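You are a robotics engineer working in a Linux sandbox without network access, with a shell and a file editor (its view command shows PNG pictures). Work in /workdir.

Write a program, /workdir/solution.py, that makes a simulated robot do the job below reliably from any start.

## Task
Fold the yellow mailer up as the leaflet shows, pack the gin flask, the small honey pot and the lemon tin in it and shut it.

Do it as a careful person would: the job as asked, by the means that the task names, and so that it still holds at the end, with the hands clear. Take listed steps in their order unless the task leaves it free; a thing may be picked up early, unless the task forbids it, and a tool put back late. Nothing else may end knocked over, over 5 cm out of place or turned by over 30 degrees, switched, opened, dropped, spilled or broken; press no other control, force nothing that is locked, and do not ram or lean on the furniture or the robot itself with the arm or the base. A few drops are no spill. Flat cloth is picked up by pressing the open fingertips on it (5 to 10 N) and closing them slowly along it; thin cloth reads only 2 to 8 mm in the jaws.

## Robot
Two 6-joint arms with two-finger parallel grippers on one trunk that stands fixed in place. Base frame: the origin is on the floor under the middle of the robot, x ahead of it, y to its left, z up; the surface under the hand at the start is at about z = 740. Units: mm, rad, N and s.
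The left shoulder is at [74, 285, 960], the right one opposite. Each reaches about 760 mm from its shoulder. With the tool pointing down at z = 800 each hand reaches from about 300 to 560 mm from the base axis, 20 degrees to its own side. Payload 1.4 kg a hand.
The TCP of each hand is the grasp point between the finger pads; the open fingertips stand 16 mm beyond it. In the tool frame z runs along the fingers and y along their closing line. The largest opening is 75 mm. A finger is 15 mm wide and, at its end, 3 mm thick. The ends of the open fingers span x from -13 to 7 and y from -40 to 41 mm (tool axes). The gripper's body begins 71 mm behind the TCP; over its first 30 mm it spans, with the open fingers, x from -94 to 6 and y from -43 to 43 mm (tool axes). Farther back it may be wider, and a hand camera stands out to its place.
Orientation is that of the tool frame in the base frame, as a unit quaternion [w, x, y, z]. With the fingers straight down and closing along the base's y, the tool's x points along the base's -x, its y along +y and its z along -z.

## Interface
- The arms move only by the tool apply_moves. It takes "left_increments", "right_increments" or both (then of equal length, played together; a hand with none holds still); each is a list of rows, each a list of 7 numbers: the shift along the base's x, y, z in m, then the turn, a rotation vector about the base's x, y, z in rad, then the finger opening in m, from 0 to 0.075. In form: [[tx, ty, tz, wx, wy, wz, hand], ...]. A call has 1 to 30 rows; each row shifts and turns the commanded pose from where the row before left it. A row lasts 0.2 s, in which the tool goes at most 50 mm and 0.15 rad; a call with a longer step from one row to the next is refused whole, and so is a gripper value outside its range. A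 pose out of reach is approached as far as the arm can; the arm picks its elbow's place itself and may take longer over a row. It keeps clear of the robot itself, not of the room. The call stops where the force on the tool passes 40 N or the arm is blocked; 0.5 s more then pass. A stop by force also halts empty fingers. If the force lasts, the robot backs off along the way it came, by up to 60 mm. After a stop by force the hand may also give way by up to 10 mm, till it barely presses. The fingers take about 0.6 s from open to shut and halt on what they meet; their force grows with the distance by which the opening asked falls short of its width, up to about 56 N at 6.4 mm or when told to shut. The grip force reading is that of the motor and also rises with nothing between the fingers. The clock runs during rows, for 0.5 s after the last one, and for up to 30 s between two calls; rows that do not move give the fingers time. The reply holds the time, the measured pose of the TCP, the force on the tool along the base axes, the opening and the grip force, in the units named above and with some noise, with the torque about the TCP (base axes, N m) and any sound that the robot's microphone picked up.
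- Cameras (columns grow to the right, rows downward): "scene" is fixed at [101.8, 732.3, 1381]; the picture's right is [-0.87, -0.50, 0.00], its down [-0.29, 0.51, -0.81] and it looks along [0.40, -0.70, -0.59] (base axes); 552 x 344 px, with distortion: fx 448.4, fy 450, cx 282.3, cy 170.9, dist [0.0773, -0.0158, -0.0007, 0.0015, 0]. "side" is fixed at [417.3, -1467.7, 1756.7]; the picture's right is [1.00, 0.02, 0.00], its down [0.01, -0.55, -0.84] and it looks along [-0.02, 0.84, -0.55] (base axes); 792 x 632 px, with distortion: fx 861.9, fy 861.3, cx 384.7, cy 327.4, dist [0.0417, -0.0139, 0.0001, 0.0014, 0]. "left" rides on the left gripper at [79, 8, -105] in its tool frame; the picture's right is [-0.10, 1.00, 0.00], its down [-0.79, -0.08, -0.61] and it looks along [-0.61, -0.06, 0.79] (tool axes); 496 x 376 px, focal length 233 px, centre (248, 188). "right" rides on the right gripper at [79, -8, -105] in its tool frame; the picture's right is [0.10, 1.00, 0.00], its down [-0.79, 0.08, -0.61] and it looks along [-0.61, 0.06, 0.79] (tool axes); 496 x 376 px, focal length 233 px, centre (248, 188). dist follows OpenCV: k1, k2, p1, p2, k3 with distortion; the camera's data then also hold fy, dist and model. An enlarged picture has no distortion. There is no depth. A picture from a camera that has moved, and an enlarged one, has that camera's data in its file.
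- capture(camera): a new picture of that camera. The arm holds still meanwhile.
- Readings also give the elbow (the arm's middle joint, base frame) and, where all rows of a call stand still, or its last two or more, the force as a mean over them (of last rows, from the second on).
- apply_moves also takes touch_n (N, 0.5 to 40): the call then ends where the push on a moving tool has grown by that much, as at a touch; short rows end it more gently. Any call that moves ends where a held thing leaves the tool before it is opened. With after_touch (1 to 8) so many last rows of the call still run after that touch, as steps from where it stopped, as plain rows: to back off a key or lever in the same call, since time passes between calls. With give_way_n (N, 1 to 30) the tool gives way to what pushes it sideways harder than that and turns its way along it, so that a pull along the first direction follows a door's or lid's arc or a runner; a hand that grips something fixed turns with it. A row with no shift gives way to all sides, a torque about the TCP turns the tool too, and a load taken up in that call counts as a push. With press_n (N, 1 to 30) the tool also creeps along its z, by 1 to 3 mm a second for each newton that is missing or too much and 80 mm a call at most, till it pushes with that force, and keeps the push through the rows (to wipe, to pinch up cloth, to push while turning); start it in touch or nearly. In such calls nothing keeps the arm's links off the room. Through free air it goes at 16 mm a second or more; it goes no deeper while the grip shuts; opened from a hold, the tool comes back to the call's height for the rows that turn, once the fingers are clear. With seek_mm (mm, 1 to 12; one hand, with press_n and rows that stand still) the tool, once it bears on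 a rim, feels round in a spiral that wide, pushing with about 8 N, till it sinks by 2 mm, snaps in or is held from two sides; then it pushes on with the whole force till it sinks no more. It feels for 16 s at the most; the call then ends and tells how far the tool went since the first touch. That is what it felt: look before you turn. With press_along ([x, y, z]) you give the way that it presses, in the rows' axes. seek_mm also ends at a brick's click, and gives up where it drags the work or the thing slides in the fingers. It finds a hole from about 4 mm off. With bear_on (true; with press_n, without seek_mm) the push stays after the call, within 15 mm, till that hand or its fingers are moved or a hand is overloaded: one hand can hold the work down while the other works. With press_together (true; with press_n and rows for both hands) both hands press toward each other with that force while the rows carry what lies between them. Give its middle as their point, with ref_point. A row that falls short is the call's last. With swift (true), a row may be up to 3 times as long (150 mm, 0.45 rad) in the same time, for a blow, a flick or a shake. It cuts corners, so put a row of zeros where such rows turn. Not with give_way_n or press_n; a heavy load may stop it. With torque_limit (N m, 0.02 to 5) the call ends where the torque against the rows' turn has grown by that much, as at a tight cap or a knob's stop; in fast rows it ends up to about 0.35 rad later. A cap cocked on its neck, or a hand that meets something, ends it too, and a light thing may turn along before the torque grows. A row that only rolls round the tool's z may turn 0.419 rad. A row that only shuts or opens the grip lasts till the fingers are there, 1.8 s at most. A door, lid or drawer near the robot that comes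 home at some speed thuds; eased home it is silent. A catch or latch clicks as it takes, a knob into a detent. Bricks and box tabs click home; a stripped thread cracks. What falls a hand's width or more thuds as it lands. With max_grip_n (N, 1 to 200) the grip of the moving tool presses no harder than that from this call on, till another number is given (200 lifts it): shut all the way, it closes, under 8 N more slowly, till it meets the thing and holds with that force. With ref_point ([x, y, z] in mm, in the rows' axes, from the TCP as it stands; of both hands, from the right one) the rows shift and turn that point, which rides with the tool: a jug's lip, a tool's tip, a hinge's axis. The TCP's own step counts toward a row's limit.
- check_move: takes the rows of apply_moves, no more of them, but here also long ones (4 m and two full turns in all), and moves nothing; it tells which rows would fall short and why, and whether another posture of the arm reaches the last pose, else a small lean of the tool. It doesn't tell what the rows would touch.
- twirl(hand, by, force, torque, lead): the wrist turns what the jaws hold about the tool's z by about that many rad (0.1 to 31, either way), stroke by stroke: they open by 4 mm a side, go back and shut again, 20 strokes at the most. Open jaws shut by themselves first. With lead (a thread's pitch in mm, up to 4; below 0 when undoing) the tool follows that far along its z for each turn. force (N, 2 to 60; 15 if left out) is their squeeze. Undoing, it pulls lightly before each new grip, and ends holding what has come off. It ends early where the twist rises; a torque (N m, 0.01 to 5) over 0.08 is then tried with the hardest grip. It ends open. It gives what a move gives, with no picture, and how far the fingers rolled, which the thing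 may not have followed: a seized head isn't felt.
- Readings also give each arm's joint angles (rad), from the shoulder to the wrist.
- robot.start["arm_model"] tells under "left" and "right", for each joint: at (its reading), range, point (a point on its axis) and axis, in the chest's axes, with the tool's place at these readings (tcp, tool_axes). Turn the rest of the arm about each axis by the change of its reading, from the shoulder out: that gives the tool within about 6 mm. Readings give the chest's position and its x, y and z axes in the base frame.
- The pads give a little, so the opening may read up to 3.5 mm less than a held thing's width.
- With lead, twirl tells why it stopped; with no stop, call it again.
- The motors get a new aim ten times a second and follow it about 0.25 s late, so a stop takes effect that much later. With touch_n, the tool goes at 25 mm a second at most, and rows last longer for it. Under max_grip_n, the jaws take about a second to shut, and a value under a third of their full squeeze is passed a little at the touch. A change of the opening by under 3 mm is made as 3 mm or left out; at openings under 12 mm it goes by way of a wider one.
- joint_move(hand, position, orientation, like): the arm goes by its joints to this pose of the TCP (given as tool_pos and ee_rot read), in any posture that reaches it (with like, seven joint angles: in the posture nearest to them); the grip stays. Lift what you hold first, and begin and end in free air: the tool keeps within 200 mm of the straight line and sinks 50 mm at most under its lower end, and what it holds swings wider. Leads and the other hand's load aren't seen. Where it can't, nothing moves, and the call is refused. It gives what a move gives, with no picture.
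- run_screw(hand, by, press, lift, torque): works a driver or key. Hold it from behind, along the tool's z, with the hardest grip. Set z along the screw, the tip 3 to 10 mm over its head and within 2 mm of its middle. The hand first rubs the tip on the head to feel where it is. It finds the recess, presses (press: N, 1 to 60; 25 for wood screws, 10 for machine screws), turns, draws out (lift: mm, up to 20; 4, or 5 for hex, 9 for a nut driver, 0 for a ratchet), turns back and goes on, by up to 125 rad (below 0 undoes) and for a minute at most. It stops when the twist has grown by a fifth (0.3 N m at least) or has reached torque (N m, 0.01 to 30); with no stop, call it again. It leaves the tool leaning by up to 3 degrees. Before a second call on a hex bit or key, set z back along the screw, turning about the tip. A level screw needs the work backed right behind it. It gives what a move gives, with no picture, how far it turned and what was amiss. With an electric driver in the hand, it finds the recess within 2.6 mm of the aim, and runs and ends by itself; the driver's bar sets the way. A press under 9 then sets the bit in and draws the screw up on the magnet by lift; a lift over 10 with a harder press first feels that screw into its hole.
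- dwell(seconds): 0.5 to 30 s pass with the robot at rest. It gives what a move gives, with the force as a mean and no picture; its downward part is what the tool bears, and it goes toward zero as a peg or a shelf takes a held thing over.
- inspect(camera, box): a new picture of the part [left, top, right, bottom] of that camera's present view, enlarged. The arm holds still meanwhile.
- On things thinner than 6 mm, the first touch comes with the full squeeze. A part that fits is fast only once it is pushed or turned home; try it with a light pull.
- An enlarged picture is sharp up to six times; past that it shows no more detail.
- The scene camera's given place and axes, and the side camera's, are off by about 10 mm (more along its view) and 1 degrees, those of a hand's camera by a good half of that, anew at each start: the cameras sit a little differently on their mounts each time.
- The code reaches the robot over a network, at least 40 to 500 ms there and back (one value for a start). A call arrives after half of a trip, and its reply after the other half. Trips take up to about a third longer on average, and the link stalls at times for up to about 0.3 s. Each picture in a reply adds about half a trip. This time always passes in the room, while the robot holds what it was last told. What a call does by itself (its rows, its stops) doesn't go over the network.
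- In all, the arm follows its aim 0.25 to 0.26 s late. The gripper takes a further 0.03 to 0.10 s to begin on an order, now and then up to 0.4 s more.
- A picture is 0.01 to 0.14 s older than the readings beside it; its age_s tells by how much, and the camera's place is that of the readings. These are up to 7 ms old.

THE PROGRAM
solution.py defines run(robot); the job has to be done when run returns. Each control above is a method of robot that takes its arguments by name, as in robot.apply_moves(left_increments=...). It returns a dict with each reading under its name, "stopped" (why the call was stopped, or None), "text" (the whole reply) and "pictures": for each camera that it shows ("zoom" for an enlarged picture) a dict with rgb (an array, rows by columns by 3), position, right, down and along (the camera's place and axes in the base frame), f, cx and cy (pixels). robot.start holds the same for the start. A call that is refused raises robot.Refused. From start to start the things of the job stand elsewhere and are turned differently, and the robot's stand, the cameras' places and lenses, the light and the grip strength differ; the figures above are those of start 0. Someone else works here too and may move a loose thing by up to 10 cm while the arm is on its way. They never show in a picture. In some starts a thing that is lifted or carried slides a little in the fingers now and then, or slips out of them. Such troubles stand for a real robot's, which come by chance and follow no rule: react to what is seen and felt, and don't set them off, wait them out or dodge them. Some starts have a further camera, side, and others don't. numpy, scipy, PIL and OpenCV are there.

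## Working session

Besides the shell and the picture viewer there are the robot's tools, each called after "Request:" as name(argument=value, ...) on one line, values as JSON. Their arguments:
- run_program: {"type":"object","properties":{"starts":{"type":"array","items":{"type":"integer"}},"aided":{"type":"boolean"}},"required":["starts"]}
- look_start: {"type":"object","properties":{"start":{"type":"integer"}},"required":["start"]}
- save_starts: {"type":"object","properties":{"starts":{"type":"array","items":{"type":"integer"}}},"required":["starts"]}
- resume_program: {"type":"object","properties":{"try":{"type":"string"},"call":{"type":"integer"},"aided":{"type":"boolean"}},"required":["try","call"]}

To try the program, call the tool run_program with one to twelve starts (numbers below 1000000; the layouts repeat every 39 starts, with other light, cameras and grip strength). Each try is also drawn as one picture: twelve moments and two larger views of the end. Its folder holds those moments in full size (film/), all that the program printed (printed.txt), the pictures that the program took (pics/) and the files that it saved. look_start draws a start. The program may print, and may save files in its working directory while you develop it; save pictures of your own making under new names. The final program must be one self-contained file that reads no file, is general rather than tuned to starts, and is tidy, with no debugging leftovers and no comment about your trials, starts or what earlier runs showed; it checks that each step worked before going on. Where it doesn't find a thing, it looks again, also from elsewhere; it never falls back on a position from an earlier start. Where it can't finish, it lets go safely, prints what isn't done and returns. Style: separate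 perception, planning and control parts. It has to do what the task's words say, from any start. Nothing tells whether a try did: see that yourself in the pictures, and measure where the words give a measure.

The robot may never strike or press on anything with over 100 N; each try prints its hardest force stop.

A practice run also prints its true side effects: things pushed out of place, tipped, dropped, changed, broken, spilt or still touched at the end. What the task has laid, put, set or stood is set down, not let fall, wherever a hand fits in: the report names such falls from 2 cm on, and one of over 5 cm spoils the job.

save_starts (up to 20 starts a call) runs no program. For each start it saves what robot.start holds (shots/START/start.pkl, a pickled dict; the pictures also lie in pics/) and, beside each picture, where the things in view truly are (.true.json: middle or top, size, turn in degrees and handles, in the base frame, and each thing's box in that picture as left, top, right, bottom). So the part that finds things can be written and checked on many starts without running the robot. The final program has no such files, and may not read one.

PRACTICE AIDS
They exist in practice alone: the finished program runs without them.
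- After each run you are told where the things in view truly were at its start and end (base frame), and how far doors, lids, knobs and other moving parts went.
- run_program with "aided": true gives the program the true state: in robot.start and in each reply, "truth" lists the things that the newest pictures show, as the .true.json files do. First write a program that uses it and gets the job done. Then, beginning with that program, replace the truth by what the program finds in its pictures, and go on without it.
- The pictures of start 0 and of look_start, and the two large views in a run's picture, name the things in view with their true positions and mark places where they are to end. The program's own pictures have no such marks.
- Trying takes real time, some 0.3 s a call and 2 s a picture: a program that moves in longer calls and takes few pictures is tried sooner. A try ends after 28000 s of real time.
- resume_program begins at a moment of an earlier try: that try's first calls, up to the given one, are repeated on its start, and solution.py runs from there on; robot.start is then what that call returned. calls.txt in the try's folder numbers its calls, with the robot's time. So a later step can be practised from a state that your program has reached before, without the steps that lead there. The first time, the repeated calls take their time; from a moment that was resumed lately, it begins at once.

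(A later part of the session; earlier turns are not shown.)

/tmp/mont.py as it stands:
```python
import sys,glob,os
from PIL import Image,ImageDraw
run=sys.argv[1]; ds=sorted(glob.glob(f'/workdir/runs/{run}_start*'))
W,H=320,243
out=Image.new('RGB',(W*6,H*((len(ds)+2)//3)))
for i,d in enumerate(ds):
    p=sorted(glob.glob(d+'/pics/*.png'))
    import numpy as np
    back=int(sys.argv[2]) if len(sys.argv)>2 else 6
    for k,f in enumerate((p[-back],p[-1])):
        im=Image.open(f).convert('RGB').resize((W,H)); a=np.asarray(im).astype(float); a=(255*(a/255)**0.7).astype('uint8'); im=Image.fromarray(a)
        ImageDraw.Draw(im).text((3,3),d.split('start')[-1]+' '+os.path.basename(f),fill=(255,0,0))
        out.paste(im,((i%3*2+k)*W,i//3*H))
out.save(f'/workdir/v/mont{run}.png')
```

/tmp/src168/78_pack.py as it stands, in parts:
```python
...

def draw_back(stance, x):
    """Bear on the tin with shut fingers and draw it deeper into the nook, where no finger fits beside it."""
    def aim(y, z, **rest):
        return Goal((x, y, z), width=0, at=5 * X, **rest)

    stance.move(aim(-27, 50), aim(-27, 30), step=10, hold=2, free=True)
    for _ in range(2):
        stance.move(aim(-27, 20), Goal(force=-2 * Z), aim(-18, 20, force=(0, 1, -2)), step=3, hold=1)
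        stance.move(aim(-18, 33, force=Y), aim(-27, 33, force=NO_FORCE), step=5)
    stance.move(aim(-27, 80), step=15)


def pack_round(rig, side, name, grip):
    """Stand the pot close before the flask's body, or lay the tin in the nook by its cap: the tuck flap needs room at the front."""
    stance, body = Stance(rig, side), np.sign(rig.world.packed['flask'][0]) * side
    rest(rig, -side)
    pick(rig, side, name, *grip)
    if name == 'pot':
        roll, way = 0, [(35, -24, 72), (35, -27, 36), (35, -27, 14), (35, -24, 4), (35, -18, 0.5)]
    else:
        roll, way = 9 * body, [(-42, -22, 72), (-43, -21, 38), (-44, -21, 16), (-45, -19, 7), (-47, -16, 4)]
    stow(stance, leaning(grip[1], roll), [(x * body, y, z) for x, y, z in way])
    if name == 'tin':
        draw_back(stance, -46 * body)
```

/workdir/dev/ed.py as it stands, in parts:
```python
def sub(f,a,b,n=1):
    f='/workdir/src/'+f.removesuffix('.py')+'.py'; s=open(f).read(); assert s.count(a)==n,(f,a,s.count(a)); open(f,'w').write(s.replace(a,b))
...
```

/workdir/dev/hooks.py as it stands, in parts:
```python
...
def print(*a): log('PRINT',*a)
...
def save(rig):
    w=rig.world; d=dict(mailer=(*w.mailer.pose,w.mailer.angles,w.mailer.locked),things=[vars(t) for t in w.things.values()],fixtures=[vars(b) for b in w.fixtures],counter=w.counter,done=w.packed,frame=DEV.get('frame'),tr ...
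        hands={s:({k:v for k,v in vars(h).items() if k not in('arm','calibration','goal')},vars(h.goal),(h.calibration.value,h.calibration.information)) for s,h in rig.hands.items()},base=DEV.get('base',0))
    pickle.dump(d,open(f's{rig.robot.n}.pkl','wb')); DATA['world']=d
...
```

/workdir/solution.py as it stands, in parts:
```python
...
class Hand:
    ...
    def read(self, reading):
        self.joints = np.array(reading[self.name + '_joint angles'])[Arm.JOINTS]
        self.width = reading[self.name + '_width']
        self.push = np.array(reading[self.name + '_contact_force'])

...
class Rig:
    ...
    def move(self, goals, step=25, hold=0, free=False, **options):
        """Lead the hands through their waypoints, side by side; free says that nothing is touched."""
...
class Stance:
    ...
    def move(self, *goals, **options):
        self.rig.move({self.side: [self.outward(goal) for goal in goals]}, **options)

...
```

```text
truly, parts that move: yellow mailer left outer wall turns from 90 (shut) to 0 (open) degrees: -0 at the start, -0.1 to 90.5 on the way, 89.6 at the end; yellow mailer left front ear turns from 90 (shut) to 0 (open) degrees: -0 at the start, -0 to 172 on the way, 89.5 at the end; yellow mailer front wall turns from 90 (shut) to 0 (open) degrees: 0 at the start, 0 to 92.6 on the way, 89.3 at the end; yellow mailer left wall top turns from 90 (shut) to 0 (open) degrees: 0 at the start, -0.4 to 92.1 on the way, 80.2 at the end; yellow mailer left back ear turns from 90 (shut) to 0 (open) degrees: 0 at the start, 0 to 172 on the way, 89.5 at the end; yellow mailer back wall turns from 90 (shut) to 0 (open) degrees: -0 at the start, -0.5 to 91.3 on the way, 91.2 at the end; yellow mailer left inner wall turns from 90 (shut) to 0 (open) degrees: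 0 at the start, -0.2 to 110.2 on the way, 99 at the end; yellow mailer right front ear turns from 90 (shut) to 0 (open) degrees: -0 at the start, -0 to 172 on the way, 89.5 at the end
The mailer is folded, packed and shut.

start 299: the program ran to its end; ended at 1696 s after 800 calls; force stops 0; side effects: none; picture: runs/171_start299/film.png
truly, at the start (base frame, mm): yellow mailer middle [440.0, -12.0, 741.0], turned -90.0 degrees; gin flask middle [458.0, 438.0, 751.0], turned 159.0 degrees; yellow mailer inside top [444.0, -12.0, 743.0], turned -90.0 degrees; small honey pot middle [481.0, -294.0, 756.0], turned 135.0 degrees; lemon tin middle [652.0, -184.0, 749.0], turned -98.0 degrees; yellow mailer left front ear middle [357.0, 101.0, 741.0], turned to -0.0 degrees (shut 90.0, open 0.0); yellow mailer right front ear middle [359.0, -126.0, 741.0], turned to -0.0 degrees (shut 90.0, open 0.0); yellow mailer left wall top middle [439.0, 143.0, 741.0], turned to 0.0 degrees (shut 90.0, open 0.0); yellow mailer left outer wall middle [439.0, 110.0, 741.0], turned to -0.0 degrees (shut 90.0, open 0.0); yellow mailer left inner wall middle [439.0, 175.0, 741.0], turned to 0.0 degrees (shut 90.0, open 0.0); yellow mailer front wall middle [357.0, -13.0, 741.0], turned to -0.0 degrees (shut 90.0, open 0.0); yellow mailer right outer wall middle [441.0, -135.0, 741.0], turned to -0.0 degrees (shut 90.0, open 0.0); yellow mailer right wall top middle [441.0, -167.0, 741.0], turned to 0.0 degrees (shut 90.0, open 0.0); yellow mailer right inner wall middle [441.0, -199.0, 741.0], turned to 0.0 degrees (shut 90.0, open 0.0); yellow mailer left back ear middle [521.0, 102.0, 741.0], turned to 0.0 degrees (shut 90.0, open 0.0); yellow mailer right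 back ear middle [522.0, -125.0, 741.0], turned to 0.0 degrees (shut 90.0, open 0.0)
truly, at the end (base frame, mm): yellow mailer middle [410.0, -4.0, 741.0], turned -94.0 degrees; gin flask middle [432.0, -35.0, 754.0], turned -3.0 degrees; yellow mailer inside top [414.0, -4.0, 743.0], turned -94.0 degrees; small honey pot middle [382.0, -39.0, 759.0], turned 114.0 degrees; lemon tin middle [417.0, 46.0, 752.0], turned -116.0 degrees; yellow mailer right wall top middle [403.0, -94.0, 800.0], turned to 83.0 degrees (shut 90.0, open 0.0); yellow mailer left wall top middle [417.0, 86.0, 800.0], turned to 81.5 degrees (shut 90.0, open 0.0); yellow mailer right lid wing middle [400.0, -85.0, 793.0], turned to 90.6 degrees (shut 90.0, open 0.0); yellow mailer left lid wing middle [412.0, 77.0, 793.0], turned to 92.6 degrees (shut 90.0, open 0.0); yellow mailer left front ear middle [387.0, 88.0, 769.0], turned to 89.5 degrees (shut 90.0, open 0.0); yellow mailer right front ear middle [373.0, -91.0, 769.0], turned to 89.5 degrees (shut 90.0, open 0.0); yellow mailer right outer wall middle [403.0, -97.0, 771.0], turned to 89.6 degrees (shut 90.0, open 0.0); yellow mailer left outer wall middle [417.0, 89.0, 771.0], turned to 89.6 degrees (shut 90.0, open 0.0); yellow mailer right inner wall middle [404.0, -90.0, 772.0], turned to 96.2 degrees (shut 90.0, open 0.0); yellow mailer left inner wall middle [417.0, 82.0, 772.0], turned to 97.7 degrees (shut 90.0, open 0.0); yellow mailer tuck flap middle [361.0, 0.0, 802.0], turned to 102.1 degrees (shut 90.0, open 0.0)
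truly, parts that move: yellow mailer left front ear turns from 90 (shut) to 0 (open) degrees: -0 at the start, -0 to 172 on the way, 89.5 at the end; yellow mailer right front ear turns from 90 (shut) to 0 (open) degrees: -0 at the start, -0 to 172 on the way, 89.5 at the end; yellow mailer left wall top turns from 90 (shut) to 0 (open) degrees: 0 at the start, 0 to 99.2 on the way, 81.5 at the end; yellow mailer left outer wall turns from 90 (shut) to 0 (open) degrees: -0 at the start, -0 to 90.5 on the way, 89.6 at the end; yellow mailer left inner wall turns from 90 (shut) to 0 (open) degrees: 0 at the start, 0 to 110.5 on the way, 97.7 at the end; yellow mailer front wall turns from 90 (shut) to 0 (open) degrees: -0 at the start, -0.2 to 92.6 on the way, 89.8 at the end; yellow mailer right outer wall turns from 90 (shut) to 0 (open) degrees: -0 at the start, -0 to 90.5 on the way, 89.6 at the end; yellow mailer right wall top turns from 90 (shut) to 0 (open) degrees: 0 at the start, 0 to 99.5 on the way, 83 at the end
Setback while trying to shut the lid: the lid does not go home.
Setback while trying to press the lid home: the lid does not go home.
Setback while trying to press the lid home: the lid does not go home.
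Setback while trying to press the lid home: the lid does not go home.
Setback while trying to press the lid home: the lid does not go home.
Setback while trying to press the lid home: the lid does not go home.
Setback while trying to press the lid home: the lid does not go home.
Setback while trying to press the lid home: the lid does not go home.
Setback while trying to press the lid home: the lid does not go home.
Setback while trying to press the lid home: the lid does not go home.
Not done: shutting the lid.
```

```bash
cd /workdir; cp solution.py fallback_171.py; rm -rf /tmp/src171; cp -r src /tmp/src171; python3 /tmp/mont.py 171 6; grep -n "^SIZES" -A2 src/*.py; sed -n 1,60p src/30_mailer.py; ls runs/171_start299 runs/171_start299/pics | tail -50 | tr '\n' ' '; tail -130 runs/171_start299/calls.txt | cut -c1-200 | head -70
```

```text
src/30_mailer.py:143:SIZES = {'flask': vec(108, 54, 23), 'pot': vec(41, 41, 33), 'tin': vec(52, 52, 19)}
src/30_mailer.py-144-
src/30_mailer.py-145-

# ======================================================================================
# Models: the mailer and the things that go in it
# ======================================================================================

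CARD = 3.0
SPRUNG = 46  # where a wall that was folded square comes to rest by itself
LEANING = 82  # where it comes to rest with an ear in a side wall that has only caught
SHUT = 87  # from this angle on, the lid is home
ENDS = {RIGHT: 'R', LEFT: 'L'}
ROLLED = {'outer': 50, 'top': 45, 'inner': 60}  # a side wall that was rolled over the ears and has sprung open
CAUGHT = {'outer': 90, 'top': 74, 'inner': 105}  # one whose tabs have entered their slots without clicking
LOCKED = {'outer': 90, 'top': 81, 'inner': 99, 'front ear': 90, 'back ear': 90}


def mailer_panels():
    """Each panel of the flat blank: parent, point and axis of its crease, and outline.

    The mailer's frame lies in the middle of its base, x toward the right wall, y toward the lid.
    """
    def whole(half):
        return half + [(-x, y) for x, y in half[::-1]]

    ear = [(90, 57.4), (136, 57.4), (139, 60.8), (139, 93), (114.5, 108), (90, 109.3)]
    wing = [(82, 114), (92, 117), (102.5, 125.3), (129.6, 158.3), (129.6, 192.7), (82, 209.6)]
    tuck = [(76.6, 216.7), (76.6, 249), (75, 256.5), (70.7, 263), (64.2, 267.3), (56.6, 268.8)]
    panels = {
        'base': (None, (0, 0), (1, 0), whole([(93.3, -54), (93.3, 54)])),
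        'front': ('base', (0, -54), (-1, 0), whole([(90, -54), (90, -111.2), (10.5, -111.2), (7.4, -103.8), (1, -100.7)])),
        'back': ('base', (0, 54), (1, 0), whole([(90, 54), (90, 112)])),
        'lid': ('back', (0, 112), (1, 0), whole([(82, 112), (82, 216.7)])),
        'tuck': ('lid', (0, 216.7), (1, 0), whole(tuck))}
    for side, end in ENDS.items():
        for name, parent, crease, outline in (
                ('front ear', 'front', 90, [(x, -y) for x, y in ear]),
                ('back ear', 'back', 90, ear),
                ('outer', 'base', 93.3, [(93.3, -55.2), (151.3, -55.2), (151.3, 55.2), (93.3, 55.2)]),
                ('top', 'outer' + end, 151.3, [(151.3, -51.2), (158.2, -51), (158.2, 51), (151.3, 51.2)]),
                ('inner', 'top' + end, 158.2, [(158.2, -51), (213, -48.3), (213, 48.3), (158.2, 51)]),
                ('wing', 'lid', 82, wing)):
            panels[name + end] = (parent, (side * crease, 0), (0, -side), [(side * x, y) for x, y in outline])
    return {name: (parent, vec(*point, 0), vec(*axis, 0), np.array([(x, y, 0.) for x, y in outline]))
            for name, (parent, point, axis, outline) in panels.items()}


PANELS = mailer_panels()
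CREASES = list(PANELS)[1:]


def panel_grid(outline):
    """Points spread evenly over a panel."""
    cells = itertools.product(*(np.arange(a + 6, b, 22) for a, b in zip(outline.min(0)[:2], outline.max(0)[:2])))
    return np.array([(*cell, 0) for cell in cells if cv2.pointPolygonTest(outline[:, :2].astype('f4'), cell, False) > 0])


GRIDS = {name: panel_grid(panel[3]) for name, panel in PANELS.items()}


def lineage(name):
    """The panel and all that it hangs on, down to the base."""
736_left.json 736_left.png 738_right.json 738_right.png 751_right.json 751_right.png 752_left.json 752_left.png 754_left.json 754_left.png 767_right.json 767_right.png 768_left.json 768_left.png 770_left.json 770_left.png 782_right.json 782_right.png 783_left.json 783_left.png 785_right.json 785_right.png 798_right.json 798_right.png 799_left.json 799_left.png 801_right.json 801_right.png 814_right.json 814_right.png 815_left.json 815_left.png 817_left.json 817_left.png 829_right.json 829_right.png 830_left.json 830_left.png 832_left.json 832_left.png 844_right.json 844_right.png 845_left.json 845_left.png 847_right.json 847_right.png 860_right.json 860_right.png 861_left.json 861_left.png 671 1480.0 s apply_moves
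672 1481.6 s apply_moves
673 1483.0 s apply_moves
674 1484.6 s apply_moves
675 1488.0 s apply_moves
676 1489.8 s apply_moves
677 1490.0 s capture
678 1490.2 s capture
679 1494.5 s apply_moves
680 1494.6 s capture
681 1495.6 s apply_moves
682 1496.4 s apply_moves
683 1500.5 s apply_moves
684 1502.7 s apply_moves
685 1503.5 s apply_moves
686 1504.3 s apply_moves
687 1506.0 s apply_moves
688 1507.6 s apply_moves
689 1509.0 s apply_moves
690 1510.6 s apply_moves
691 1513.9 s apply_moves
692 1515.7 s apply_moves
693 1515.8 s capture
694 1516.0 s capture
695 1520.7 s apply_moves
696 1520.9 s capture
697 1521.8 s apply_moves
698 1525.9 s apply_moves
699 1528.1 s apply_moves
700 1528.9 s apply_moves
701 1529.7 s apply_moves
702 1531.2 s apply_moves
703 1532.8 s apply_moves
704 1534.4 s apply_moves
705 1536.1 s apply_moves
706 1537.9 s apply_moves
707 1541.3 s apply_moves
708 1541.4 s capture
709 1541.6 s capture
710 1546.4 s apply_moves
711 1546.5 s capture
712 1547.5 s apply_moves
713 1551.5 s apply_moves
714 1553.7 s apply_moves
715 1554.5 s apply_moves
716 1555.4 s apply_moves
717 1556.8 s apply_moves
718 1558.4 s apply_moves
719 1560.5 s apply_moves
720 1562.1 s apply_moves
721 1563.9 s apply_moves
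722 1567.6 s apply_moves
723 1567.7 s capture
724 1567.9 s capture
725 1572.2 s apply_moves
726 1572.4 s capture
727 1573.3 s apply_moves
728 1574.2 s apply_moves
729 1578.2 s apply_moves
730 1580.4 s apply_moves
731 1581.2 s apply_moves
732 1582.1 s apply_moves
733 1583.7 s apply_moves
734 1585.3 s apply_moves
735 1586.8 s apply_moves
736 1588.4 s apply_moves
737 1591.6 s apply_moves
738 1593.6 s apply_moves
739 1593.8 s capture
740 1594.0 s capture
```

View /workdir/v/mont171.png

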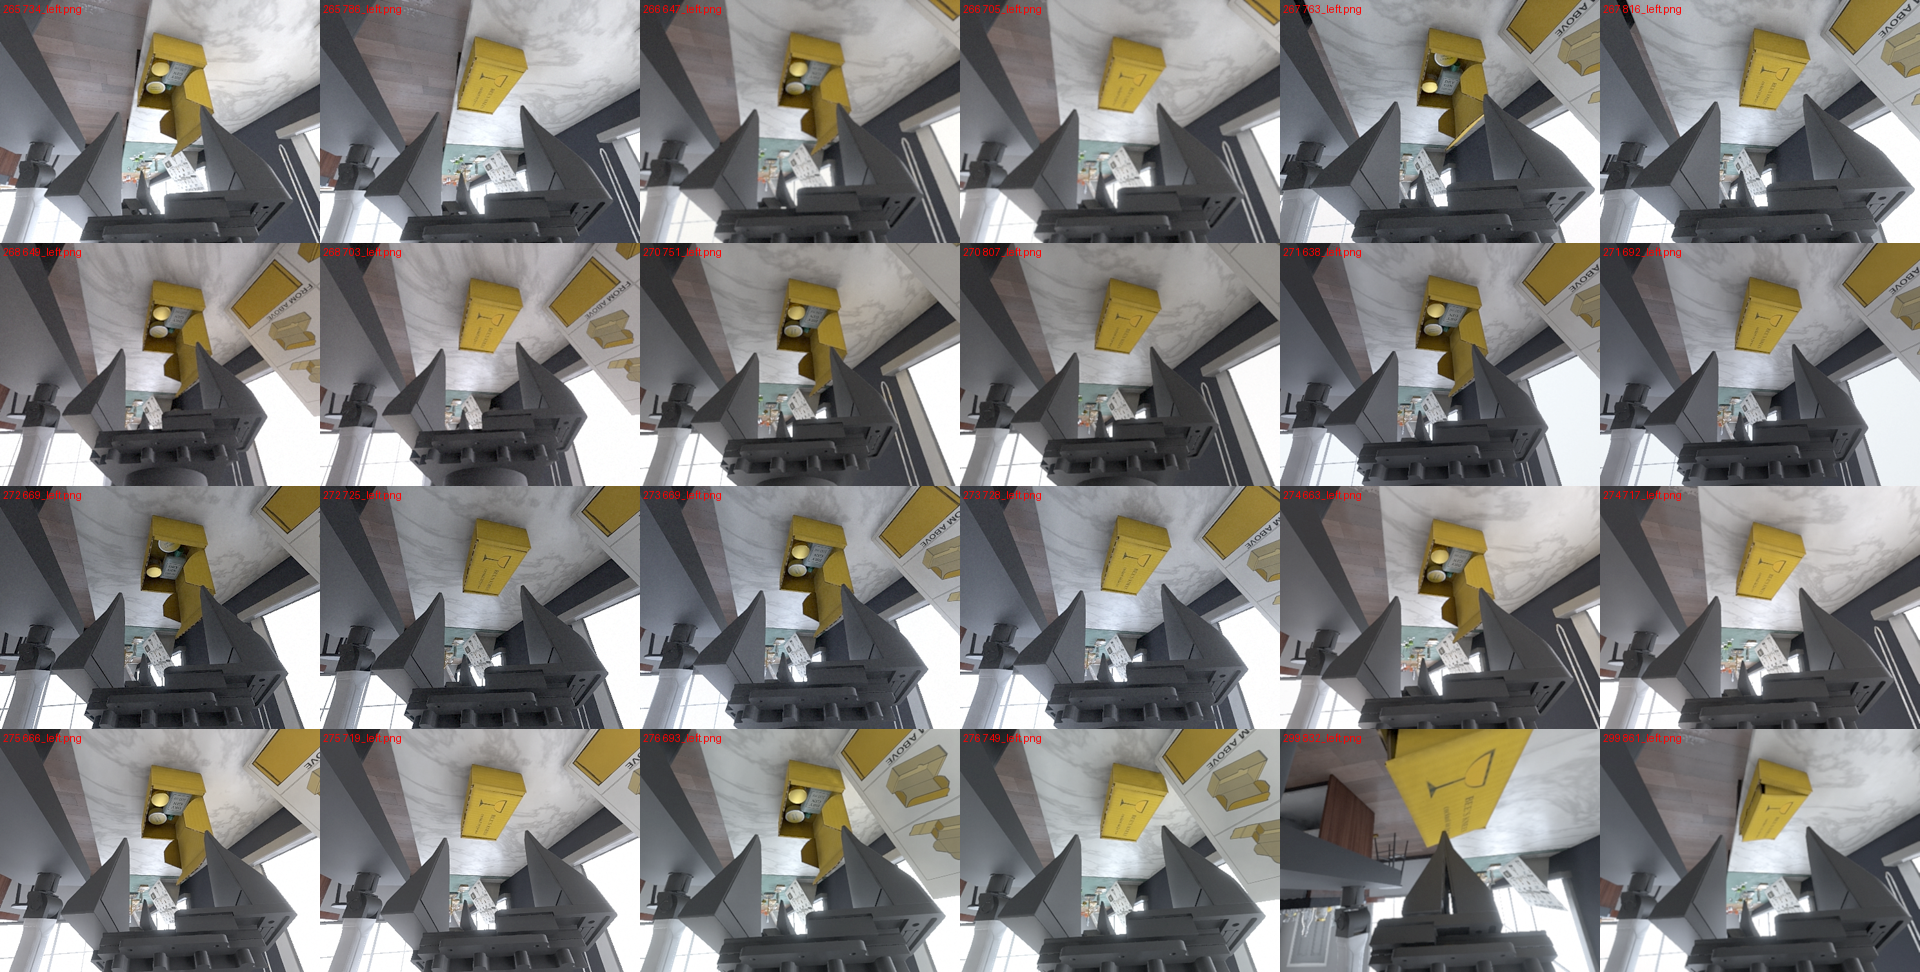

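```bash
cd /workdir; cat /tmp/mont.py; python3 - <<'E'
import glob,json,numpy as np
from PIL import Image,ImageDraw
for run in ('171_start299','169_start256'):
    fs=sorted(glob.glob(f'runs/{run}/pics/*.png'),key=lambda f:int(f.split('/')[-1].split('_')[0]))
    n=lambda f:int(f.split('/')[-1].split('_')[0])
    pairs=[(a,b) for a,b in zip(fs,fs[1:]) if n(b)==n(a)+1 and 'right' in a and 'left' in b]
    print(run,[n(a) for a,b in pairs])
E
sed -n 1,164p src/45_find.py; sed -n 140,178p src/30_mailer.py
```

```text
import sys,glob,os
from PIL import Image,ImageDraw
run=sys.argv[1]; ds=sorted(glob.glob(f'/workdir/runs/{run}_start*'))
W,H=320,243
out=Image.new('RGB',(W*6,H*((len(ds)+2)//3)))
for i,d in enumerate(ds):
    p=sorted(glob.glob(d+'/pics/*.png'))
    import numpy as np
    back=int(sys.argv[2]) if len(sys.argv)>2 else 6
    for k,f in enumerate((p[-back],p[-1])):
        im=Image.open(f).convert('RGB').resize((W,H)); a=np.asarray(im).astype(float); a=(255*(a/255)**0.7).astype('uint8'); im=Image.fromarray(a)
        ImageDraw.Draw(im).text((3,3),d.split('start')[-1]+' '+os.path.basename(f),fill=(255,0,0))
        out.paste(im,((i%3*2+k)*W,i//3*H))
out.save(f'/workdir/v/mont{run}.png')
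171_start299 [90, 113, 134, 155, 176, 193, 211, 228, 255, 341, 397, 426, 447, 462, 482, 511, 547, 564, 585, 606, 633, 656, 718, 735, 751, 767, 782, 798, 814, 829, 844, 860]
169_start256 [91, 113, 130, 146, 170, 191, 212, 230, 249, 277, 362, 414, 430, 459, 474, 492, 521, 554, 573, 595, 616, 638, 661, 721, 738, 754, 769, 785, 801, 816, 832, 848, 863]

# ======================================================================================
# Perception: the counter, the leaflet and the things to pack
# ======================================================================================

def find_counter(views):
    """The counter's front and back (x) and its right and left ends (y), where the bright top stops."""
    xs, ys = np.arange(110, 930, 3.), np.arange(-720, 720, 3.)
    points = np.dstack([*np.meshgrid(xs, ys), np.full((len(ys), len(xs)), TABLE)])
    light, total = 0, 1e-9
    for view in views:
        pixels = view.project(points)
        weight = sample(view.seen, pixels) * (view.depth(points) > 50) * unit(view.place - points)[..., 2] ** 8
        light, total = light + weight * sample(view.light, pixels), total + weight
    light = np.ma.masked_array(light / total, total < 1e-3)

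    def rise(profile, places, allowed):
        """Where the profile first gets bright; without a clear step, the first place that was seen."""
        seen = ~np.ma.getmaskarray(profile)
        profile = np.interp(np.arange(len(places)), np.flatnonzero(seen), profile[seen])
        steps = np.convolve(np.sqrt(profile), [1, 1, 1, 0, 0, 0, -1, -1, -1], 'same')
        steps = np.where(allowed, np.pad(steps[5:-5], 5), 0)
        return places[steps.argmax() if steps.max() > 4.5 else seen.argmax()]

    front = max(TRUNK.half[0], rise(np.ma.median(light[np.abs(ys) < 400], 0), xs, (xs > 140) & (xs < 400)))
    back = rise(np.ma.median(light[(ys > -450) & (ys < -50)], 0)[::-1], xs[::-1], np.abs(xs[::-1] - front - 530) < 70)
    across = np.ma.median(light[:, (xs > front + 50) & (xs < front + 200)], 1)
    return front, min(back, front + 545), rise(across, ys, ys < -420), rise(across[::-1], ys[::-1], ys[::-1] > 420)


def find_leaflet(mailer, views):
    """The leaflet, by the row of three yellow boxes along its foot."""
    figures = [(u, w, 1) for u in range(22, 130, 13) for w in (21, 36, 61, 76)]
    figures += [(middle + u, w, 1) for middle in (210, 346) for u in (-42, -21, 0, 21, 42) for w in (42, 58)]
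    figures += [(u, w, -1) for u in (-6, 4, 145, 279) for w in (20, 35, 50, 65, 80)]
    figures += [(u, w, -1) for u in range(15, 400, 25) for w in (-6, 5, 96)]
    figures = np.array(figures, float)
    points = np.column_stack([figures[:, 1] * sin(36), figures[:, 0], TABLE + figures[:, 1] * cos(36)])
    views = [copy.copy(view) for view in views]
    for view in views:
        view.evidence = (view.evidence + 0.3 * view.seen) * (1 - view.silhouette(mailer.outlines()))
    pose, score = best_pose(points, figures[:, 2] / len(figures), views, vec(570, 130, 0), vec(190, 220, 24))
    return leaflet_block(*pose) if score > 0.35 else None


def coloured_parts(thing):
    """Corners of the convex parts of a thing that stand out from the counter by their colour."""
    if thing.name == 'flask':
        body = [(x, y, z) for x, half in ((-54, 23), (-50, 27), (31, 27), (36, 21)) for y in (-half, half) for z in (3, 21)]
        parts = [body, [(x, y, z) for x in (36, 54) for y in (-9, 9) for z in (4, 19)]]
    else:
        radius, heights = (20.5, (2, 33)) if thing.name == 'pot' else (23.5, (19,))
        parts = [[(radius * cos(a), radius * sin(a), z) for a in range(0, 360, 20) for z in heights]]
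    return [thing.foot + np.array(part) @ about(Z, thing.yaw).T for part in parts]


class Colours:
    """The blue and the yellow patches of a view that belong neither to the mailer nor to the leaflet."""

    def __init__(self, view, world):
        self.view = view
        known = cv2.dilate(view.silhouette(world.mailer.outlines()) | view.cover(world.fixtures), np.ones((5, 5), 'u1'))
        pixels = np.dstack(np.meshgrid(*map(np.arange, view.light.shape[::-1])))
        ground = view.lift(pixels, TABLE + 10)
        counter = (world.on_counter(ground, -12) | world.on_counter(view.lift(pixels, TABLE + 34), 0)) * view.seen
        self.open = counter * (1 - known)
        plain = view.rgb[(self.open > 0) & (view.light > 60)]
        white = np.median(plain, 0) if len(plain) > 500 else vec(150, 150, 150)
        self.balanced = view.rgb / white.astype('f4')
        red, green, blue = self.balanced.transpose(2, 0, 1)
        brightest = self.balanced.max(2) + 0.07
        warm = np.clip(((np.minimum(red, 1.15 * green) - blue) / brightest - 0.16) * 12, -1, 1)
        cool = np.clip((((green + 2 * blue) / 3 - red) / brightest - 0.06) * 30, -1, 1)
        steep = counter * world.on_counter(ground, 6) * (unit(view.place - ground)[..., 2] > 0.4)
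        patches = cv2.morphologyEx(((cool > 0) * steep).astype('u1'), cv2.MORPH_CLOSE, np.ones((3, 3), 'u1'))
        for contour in cv2.findContours(patches, cv2.RETR_EXTERNAL, cv2.CHAIN_APPROX_SIMPLE)[0]:
            cv2.drawContours(patches, [cv2.convexHull(contour)], 0, 1, -1)
        cool = np.maximum(cool, 1.5 * cv2.erode(patches, np.ones((3, 3), 'u1')).astype('f4') - 1)
        self.maps = {True: cool * steep, False: warm * self.open}

    def candidates(self, name):
        """A thing at each patch of its colour that is large enough."""
        view, size = self.view, SIZES[name]
        _, labels, stats, middles = cv2.connectedComponentsWithStats((self.maps[name == 'flask'] > 0.3).astype('u1'))
        for label in np.flatnonzero(stats[1:, cv2.CC_STAT_AREA] > 40) + 1:
            place = view.lift(middles[label], TABLE + 0.8 * size[2])
            area = stats[label, cv2.CC_STAT_AREA] * (view.depth(place) / view.focal) ** 2
            red, green, blue = self.balanced[labels == label].mean(0)
            amber = (red - green) / max(red - blue, 0.01)
            if 0.2 < area / size[0] / size[1] < 3 and {'flask': True, 'pot': amber > 0.16, 'tin': amber < 0.22}[name]:
                spread = view.lift(np.argwhere(labels == label)[:, ::-1], TABLE + size[2])[:, :2]
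                yaw = bearing(*np.linalg.eigh(np.cov(spread.T))[1][:, 1])
                for turn in (0, 180)[:1 + (name == 'flask')]:
                    yield Thing(name, place[0], place[1], yaw + turn)

    def misses(self, thing):
        """Whether the view shows the thing's place clearly, and it is not there."""
        pixels = self.view.project(np.vstack(coloured_parts(thing)))
        clear = unit(self.view.place - thing.foot)[2] > 0.5 and 60 < self.view.depth(thing.foot) < 520
        return clear and sample(self.open, pixels).mean() > 0.9 and self.match(thing)[0] < 0.1

    def frames(self, thing):
        """Whether the picture holds all of a thing, with some counter round it."""
        points = np.vstack(coloured_parts(thing))
        pixels = self.view.project(points + 12 * unit((points - thing.foot) * [1, 1, 0]))
        return (pixels > 0).all() and (pixels < self.open.shape[::-1]).all()

    def match(self, thing):
        """How much of the thing's outline holds its colour, from -1 to 1; and that in mm2."""
        parts = [self.view.project(part) for part in coloured_parts(thing)]
        depth = self.view.depth(thing.foot)
        low = np.floor(np.vstack(parts).min(0)).astype(int) - 1
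        size = np.ceil(np.vstack(parts).max(0)).astype(int) + 2 - low
        if depth < 60 or size.max() > 400:
            return np.zeros(2)
        mask = np.zeros(size[::-1] * 3, 'u1')
        for part in parts:
            fill(mask, cv2.convexHull(((part - low) * 3 + 1).astype('f4'))[:, 0])
        mask = cv2.resize(mask.astype('f4'), tuple(size), interpolation=cv2.INTER_AREA)
        patch = cv2.warpAffine(self.maps[thing.name == 'flask'], np.c_[np.eye(2), -low], tuple(size), flags=cv2.INTER_NEAREST)
        return (mask * patch).sum() * vec(1 / max(mask.sum(), 1), (depth / self.view.focal) ** 2)


def polish(thing, colours):
    """Shift a thing until it matches the colours best."""
    def score(candidate):
        return sum(colour.match(candidate)[0] for colour in colours)

    best = score(thing)
    for step in (5, 2.5, 1, 0.4):
        for _ in range(6):
            moves = [replace(thing, **{key: getattr(thing, key) + sign * step})
                     for key in POSE[:2 + (thing.name == 'flask')] for sign in (1, -1)]
            values = [score(move) for move in moves]
            if max(values) <= best:
                break
            best, thing = max(values), moves[int(np.argmax(values))]
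    return thing


def find_things(names, views, world):
    """The named things, as far as the views show them."""
    colours = [Colours(view, world) for view in views]
    options = []
    for name in names:
        distinct = []
        for thing in (thing for colour in colours for thing in colour.candidates(name)):
            if all(norm(thing.foot - other.foot) > 20 or name == 'flask' and abs(wrap(thing.yaw - other.yaw)) > 40
                   for other in distinct):
                distinct.append(thing)
        distinct = sorted(distinct, key=lambda thing: -sum(max(colour.match(thing)[0], 0) for colour in colours))[:4]
        rated = [(0, None)]
        for thing in distinct:
            seeing = [colour for colour in colours if colour.match(thing)[0] > 0.05]
            thing = polish(thing, seeing)
            matches = np.array([colour.match(thing) for colour in colours])
            if matches[:, 0].max() > 0.4:
                rated.append((np.maximum(matches[:, 1], 0.2 * matches[:, 1]).sum(), thing))
        options.append(rated)
    apart = [choice for choice in itertools.product(*options)
             if all(a is None or b is None or norm(a.foot - b.foot) > 32 for (_, a), (_, b) in itertools.combinations(choice, 2))]
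    best = max(apart, key=lambda choice: sum(score for score, _ in choice))
    return {thing.name: thing for _, thing in best if thing}

        return blocks


SIZES = {'flask': vec(108, 54, 23), 'pot': vec(41, 41, 33), 'tin': vec(52, 52, 19)}


@dataclass
class Thing:
    """One of the things to pack, by the middle of its foot; the flask's cap points along its yaw."""
    name: str
    x: float
    y: float
    yaw: float = 0.
    floor: float = TABLE

    @property
    def foot(self):
        return vec(self.x, self.y, self.floor)

    @property
    def size(self):
        return SIZES[self.name]

    def block(self):
        return Block(self.name, self.foot + self.size[2] / 2 * Z, self.size / 2, about(Z, self.yaw))


def wall_blocks(back):
    """The wall behind the counter, and the space before its window in which the sill and the blind's cords hang."""
    return [Block('wall', vec(back + 100, 0, TABLE), vec(100, 1000, 600)),
            Block('wall', vec(back, 0, TABLE + 390), vec(92, 1000, 300))]


def leaflet_block(x, y, yaw, width=420):
    """The leaning leaflet and its prop, by the corner on the counter at the robot's right."""
    turn = about(Z, yaw) @ about(Y, 36)
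    half = vec(70, width / 2, 165)
    return Block('leaflet', vec(x, y, TABLE) + turn @ half, half, turn)
```

```bash
cd /workdir; python3 - <<'E'
import glob,json,numpy as np
from PIL import Image,ImageDraw
out=Image.new('RGB',(6*320,4*260))
for r,(run,ns) in enumerate((('171_start299',(462,482,511,547,564,656)),('169_start256',(474,492,521,554,573,661)))):
  for k,side in enumerate(('right','left')):
    for i,n in enumerate(ns):
        f=f'runs/{run}/pics/{n+k:03d}_{side}.png'
        a=np.asarray(Image.open(f).convert('RGB')).astype(float); im=Image.fromarray((255*(a/255)**0.6).astype('uint8'))
        im=im.crop((148,20,348,182)).resize((320,260),Image.LANCZOS); ImageDraw.Draw(im).text((3,3),f'{run} {n+k} {side}',fill=(255,0,0))
        out.paste(im,(i*320,(2*r+k)*260))
out.save('v/flaskshift.png')
E
```

```text
(no output)
```

View /workdir/v/flaskshift.png

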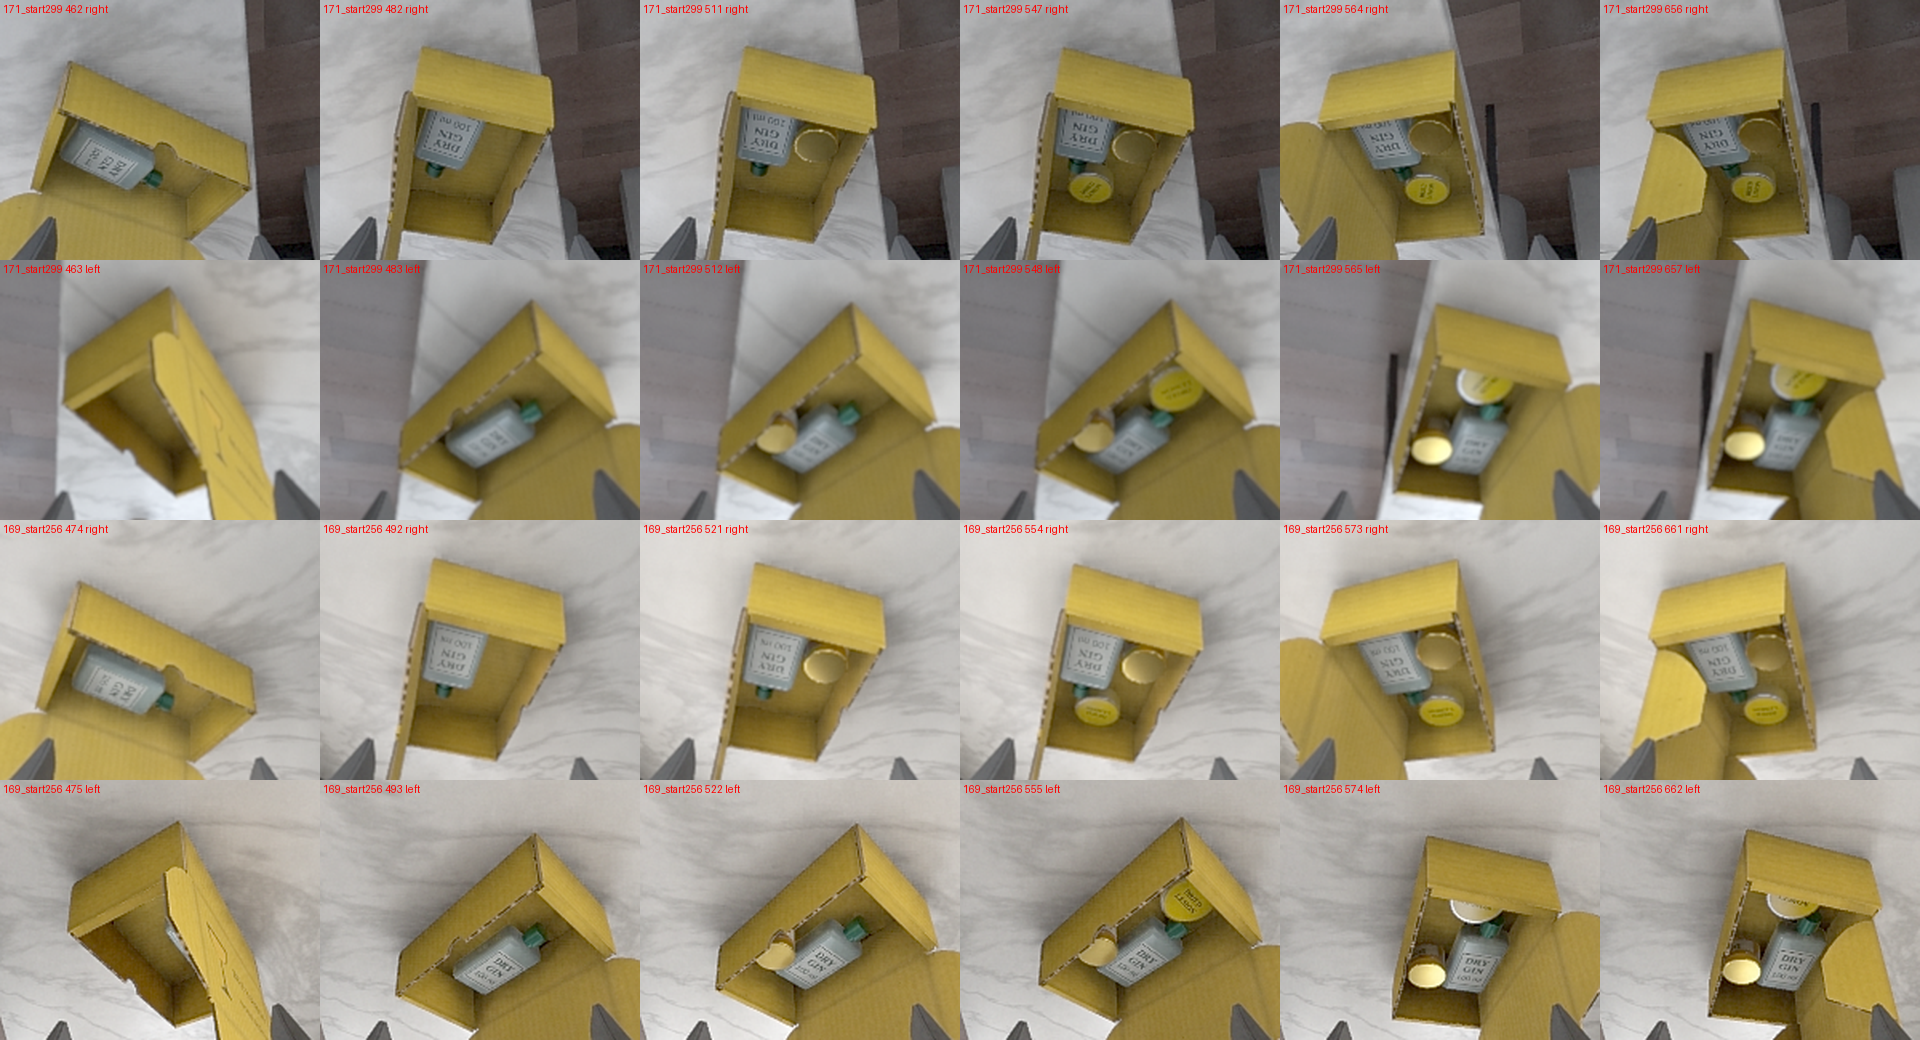

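```bash
cd /workdir; python3 - <<'E'
exec(open('/workdir/dev/ed.py').read())
sub('78_pack.py','''def draw_back(stance, x):
    """Bear on the tin with shut fingers and draw it deeper into the nook, where no finger fits beside it."""
''','''def draw_back(stance, x):
    """Bear on the tin with shut fingers and draw it deeper into the nook, where no finger fits beside it.

    In a wide nook one stroke is enough: a second would wedge the flask along, to where a wing comes down.
    """
''')
sub('78_pack.py','''    for _ in range(2):
        stance.move(aim(-27, 20)''','''    for _ in range(1 if abs(stance.rig.world.packed['flask'][0]) > 14 else 2):
        stance.move(aim(-27, 20)''')
sub('78_pack.py','(35, -24, 4), (35, -18, 0.5)]','(35, -24, 4), (35, -15.5, 0.5)]')
E
diff -r src /tmp/src171; ./build.sh final; awk 'length>135' solution.py | wc -l; ./build.sh; (for l in 26 22 33 4; do OMP_NUM_THREADS=1 timeout 70 python3 dev/sim.py q $l 2>&1 | tail -2 | cut -c1-250 & done; wait); ./build.sh final; tail -3 solution.py
```

```text
diff -r src/78_pack.py /tmp/src171/78_pack.py
54,57c54
<     """Bear on the tin with shut fingers and draw it deeper into the nook, where no finger fits beside it.
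< 
<     In a wide nook one stroke is enough: a second would wedge the flask along, to where a wing comes down.
<     """
---
>     """Bear on the tin with shut fingers and draw it deeper into the nook, where no finger fits beside it."""
62c59
<     for _ in range(1 if abs(stance.rig.world.packed['flask'][0]) > 14 else 2):
---
>     for _ in range(2):
74c71
<         roll, way = 0, [(35, -24, 72), (35, -27, 36), (35, -27, 14), (35, -24, 4), (35, -15.5, 0.5)]
---
>         roll, way = 0, [(35, -24, 72), (35, -27, 36), (35, -27, 14), (35, -24, 4), (35, -18, 0.5)]
0
26 rows 5712 cpu 13 n 23 slides 4 parks 1 [402.   0. -90.] 
4 rows 5782 cpu 13 n 23 slides 4 parks 1 [402.   0. -90.] 
22 rows 5937 cpu 14 n 24 slides 4 parks 2 [402.   0. -90.] 
33 rows 6335 cpu 42 n 26 slides 7 parks 1 [402.   0. 270.] 
                break
    undone = left_undone(rig.world)
    print('Not done: ' + ', '.join(undone) + '.' if undone else 'The mailer is folded, packed and shut.')
```

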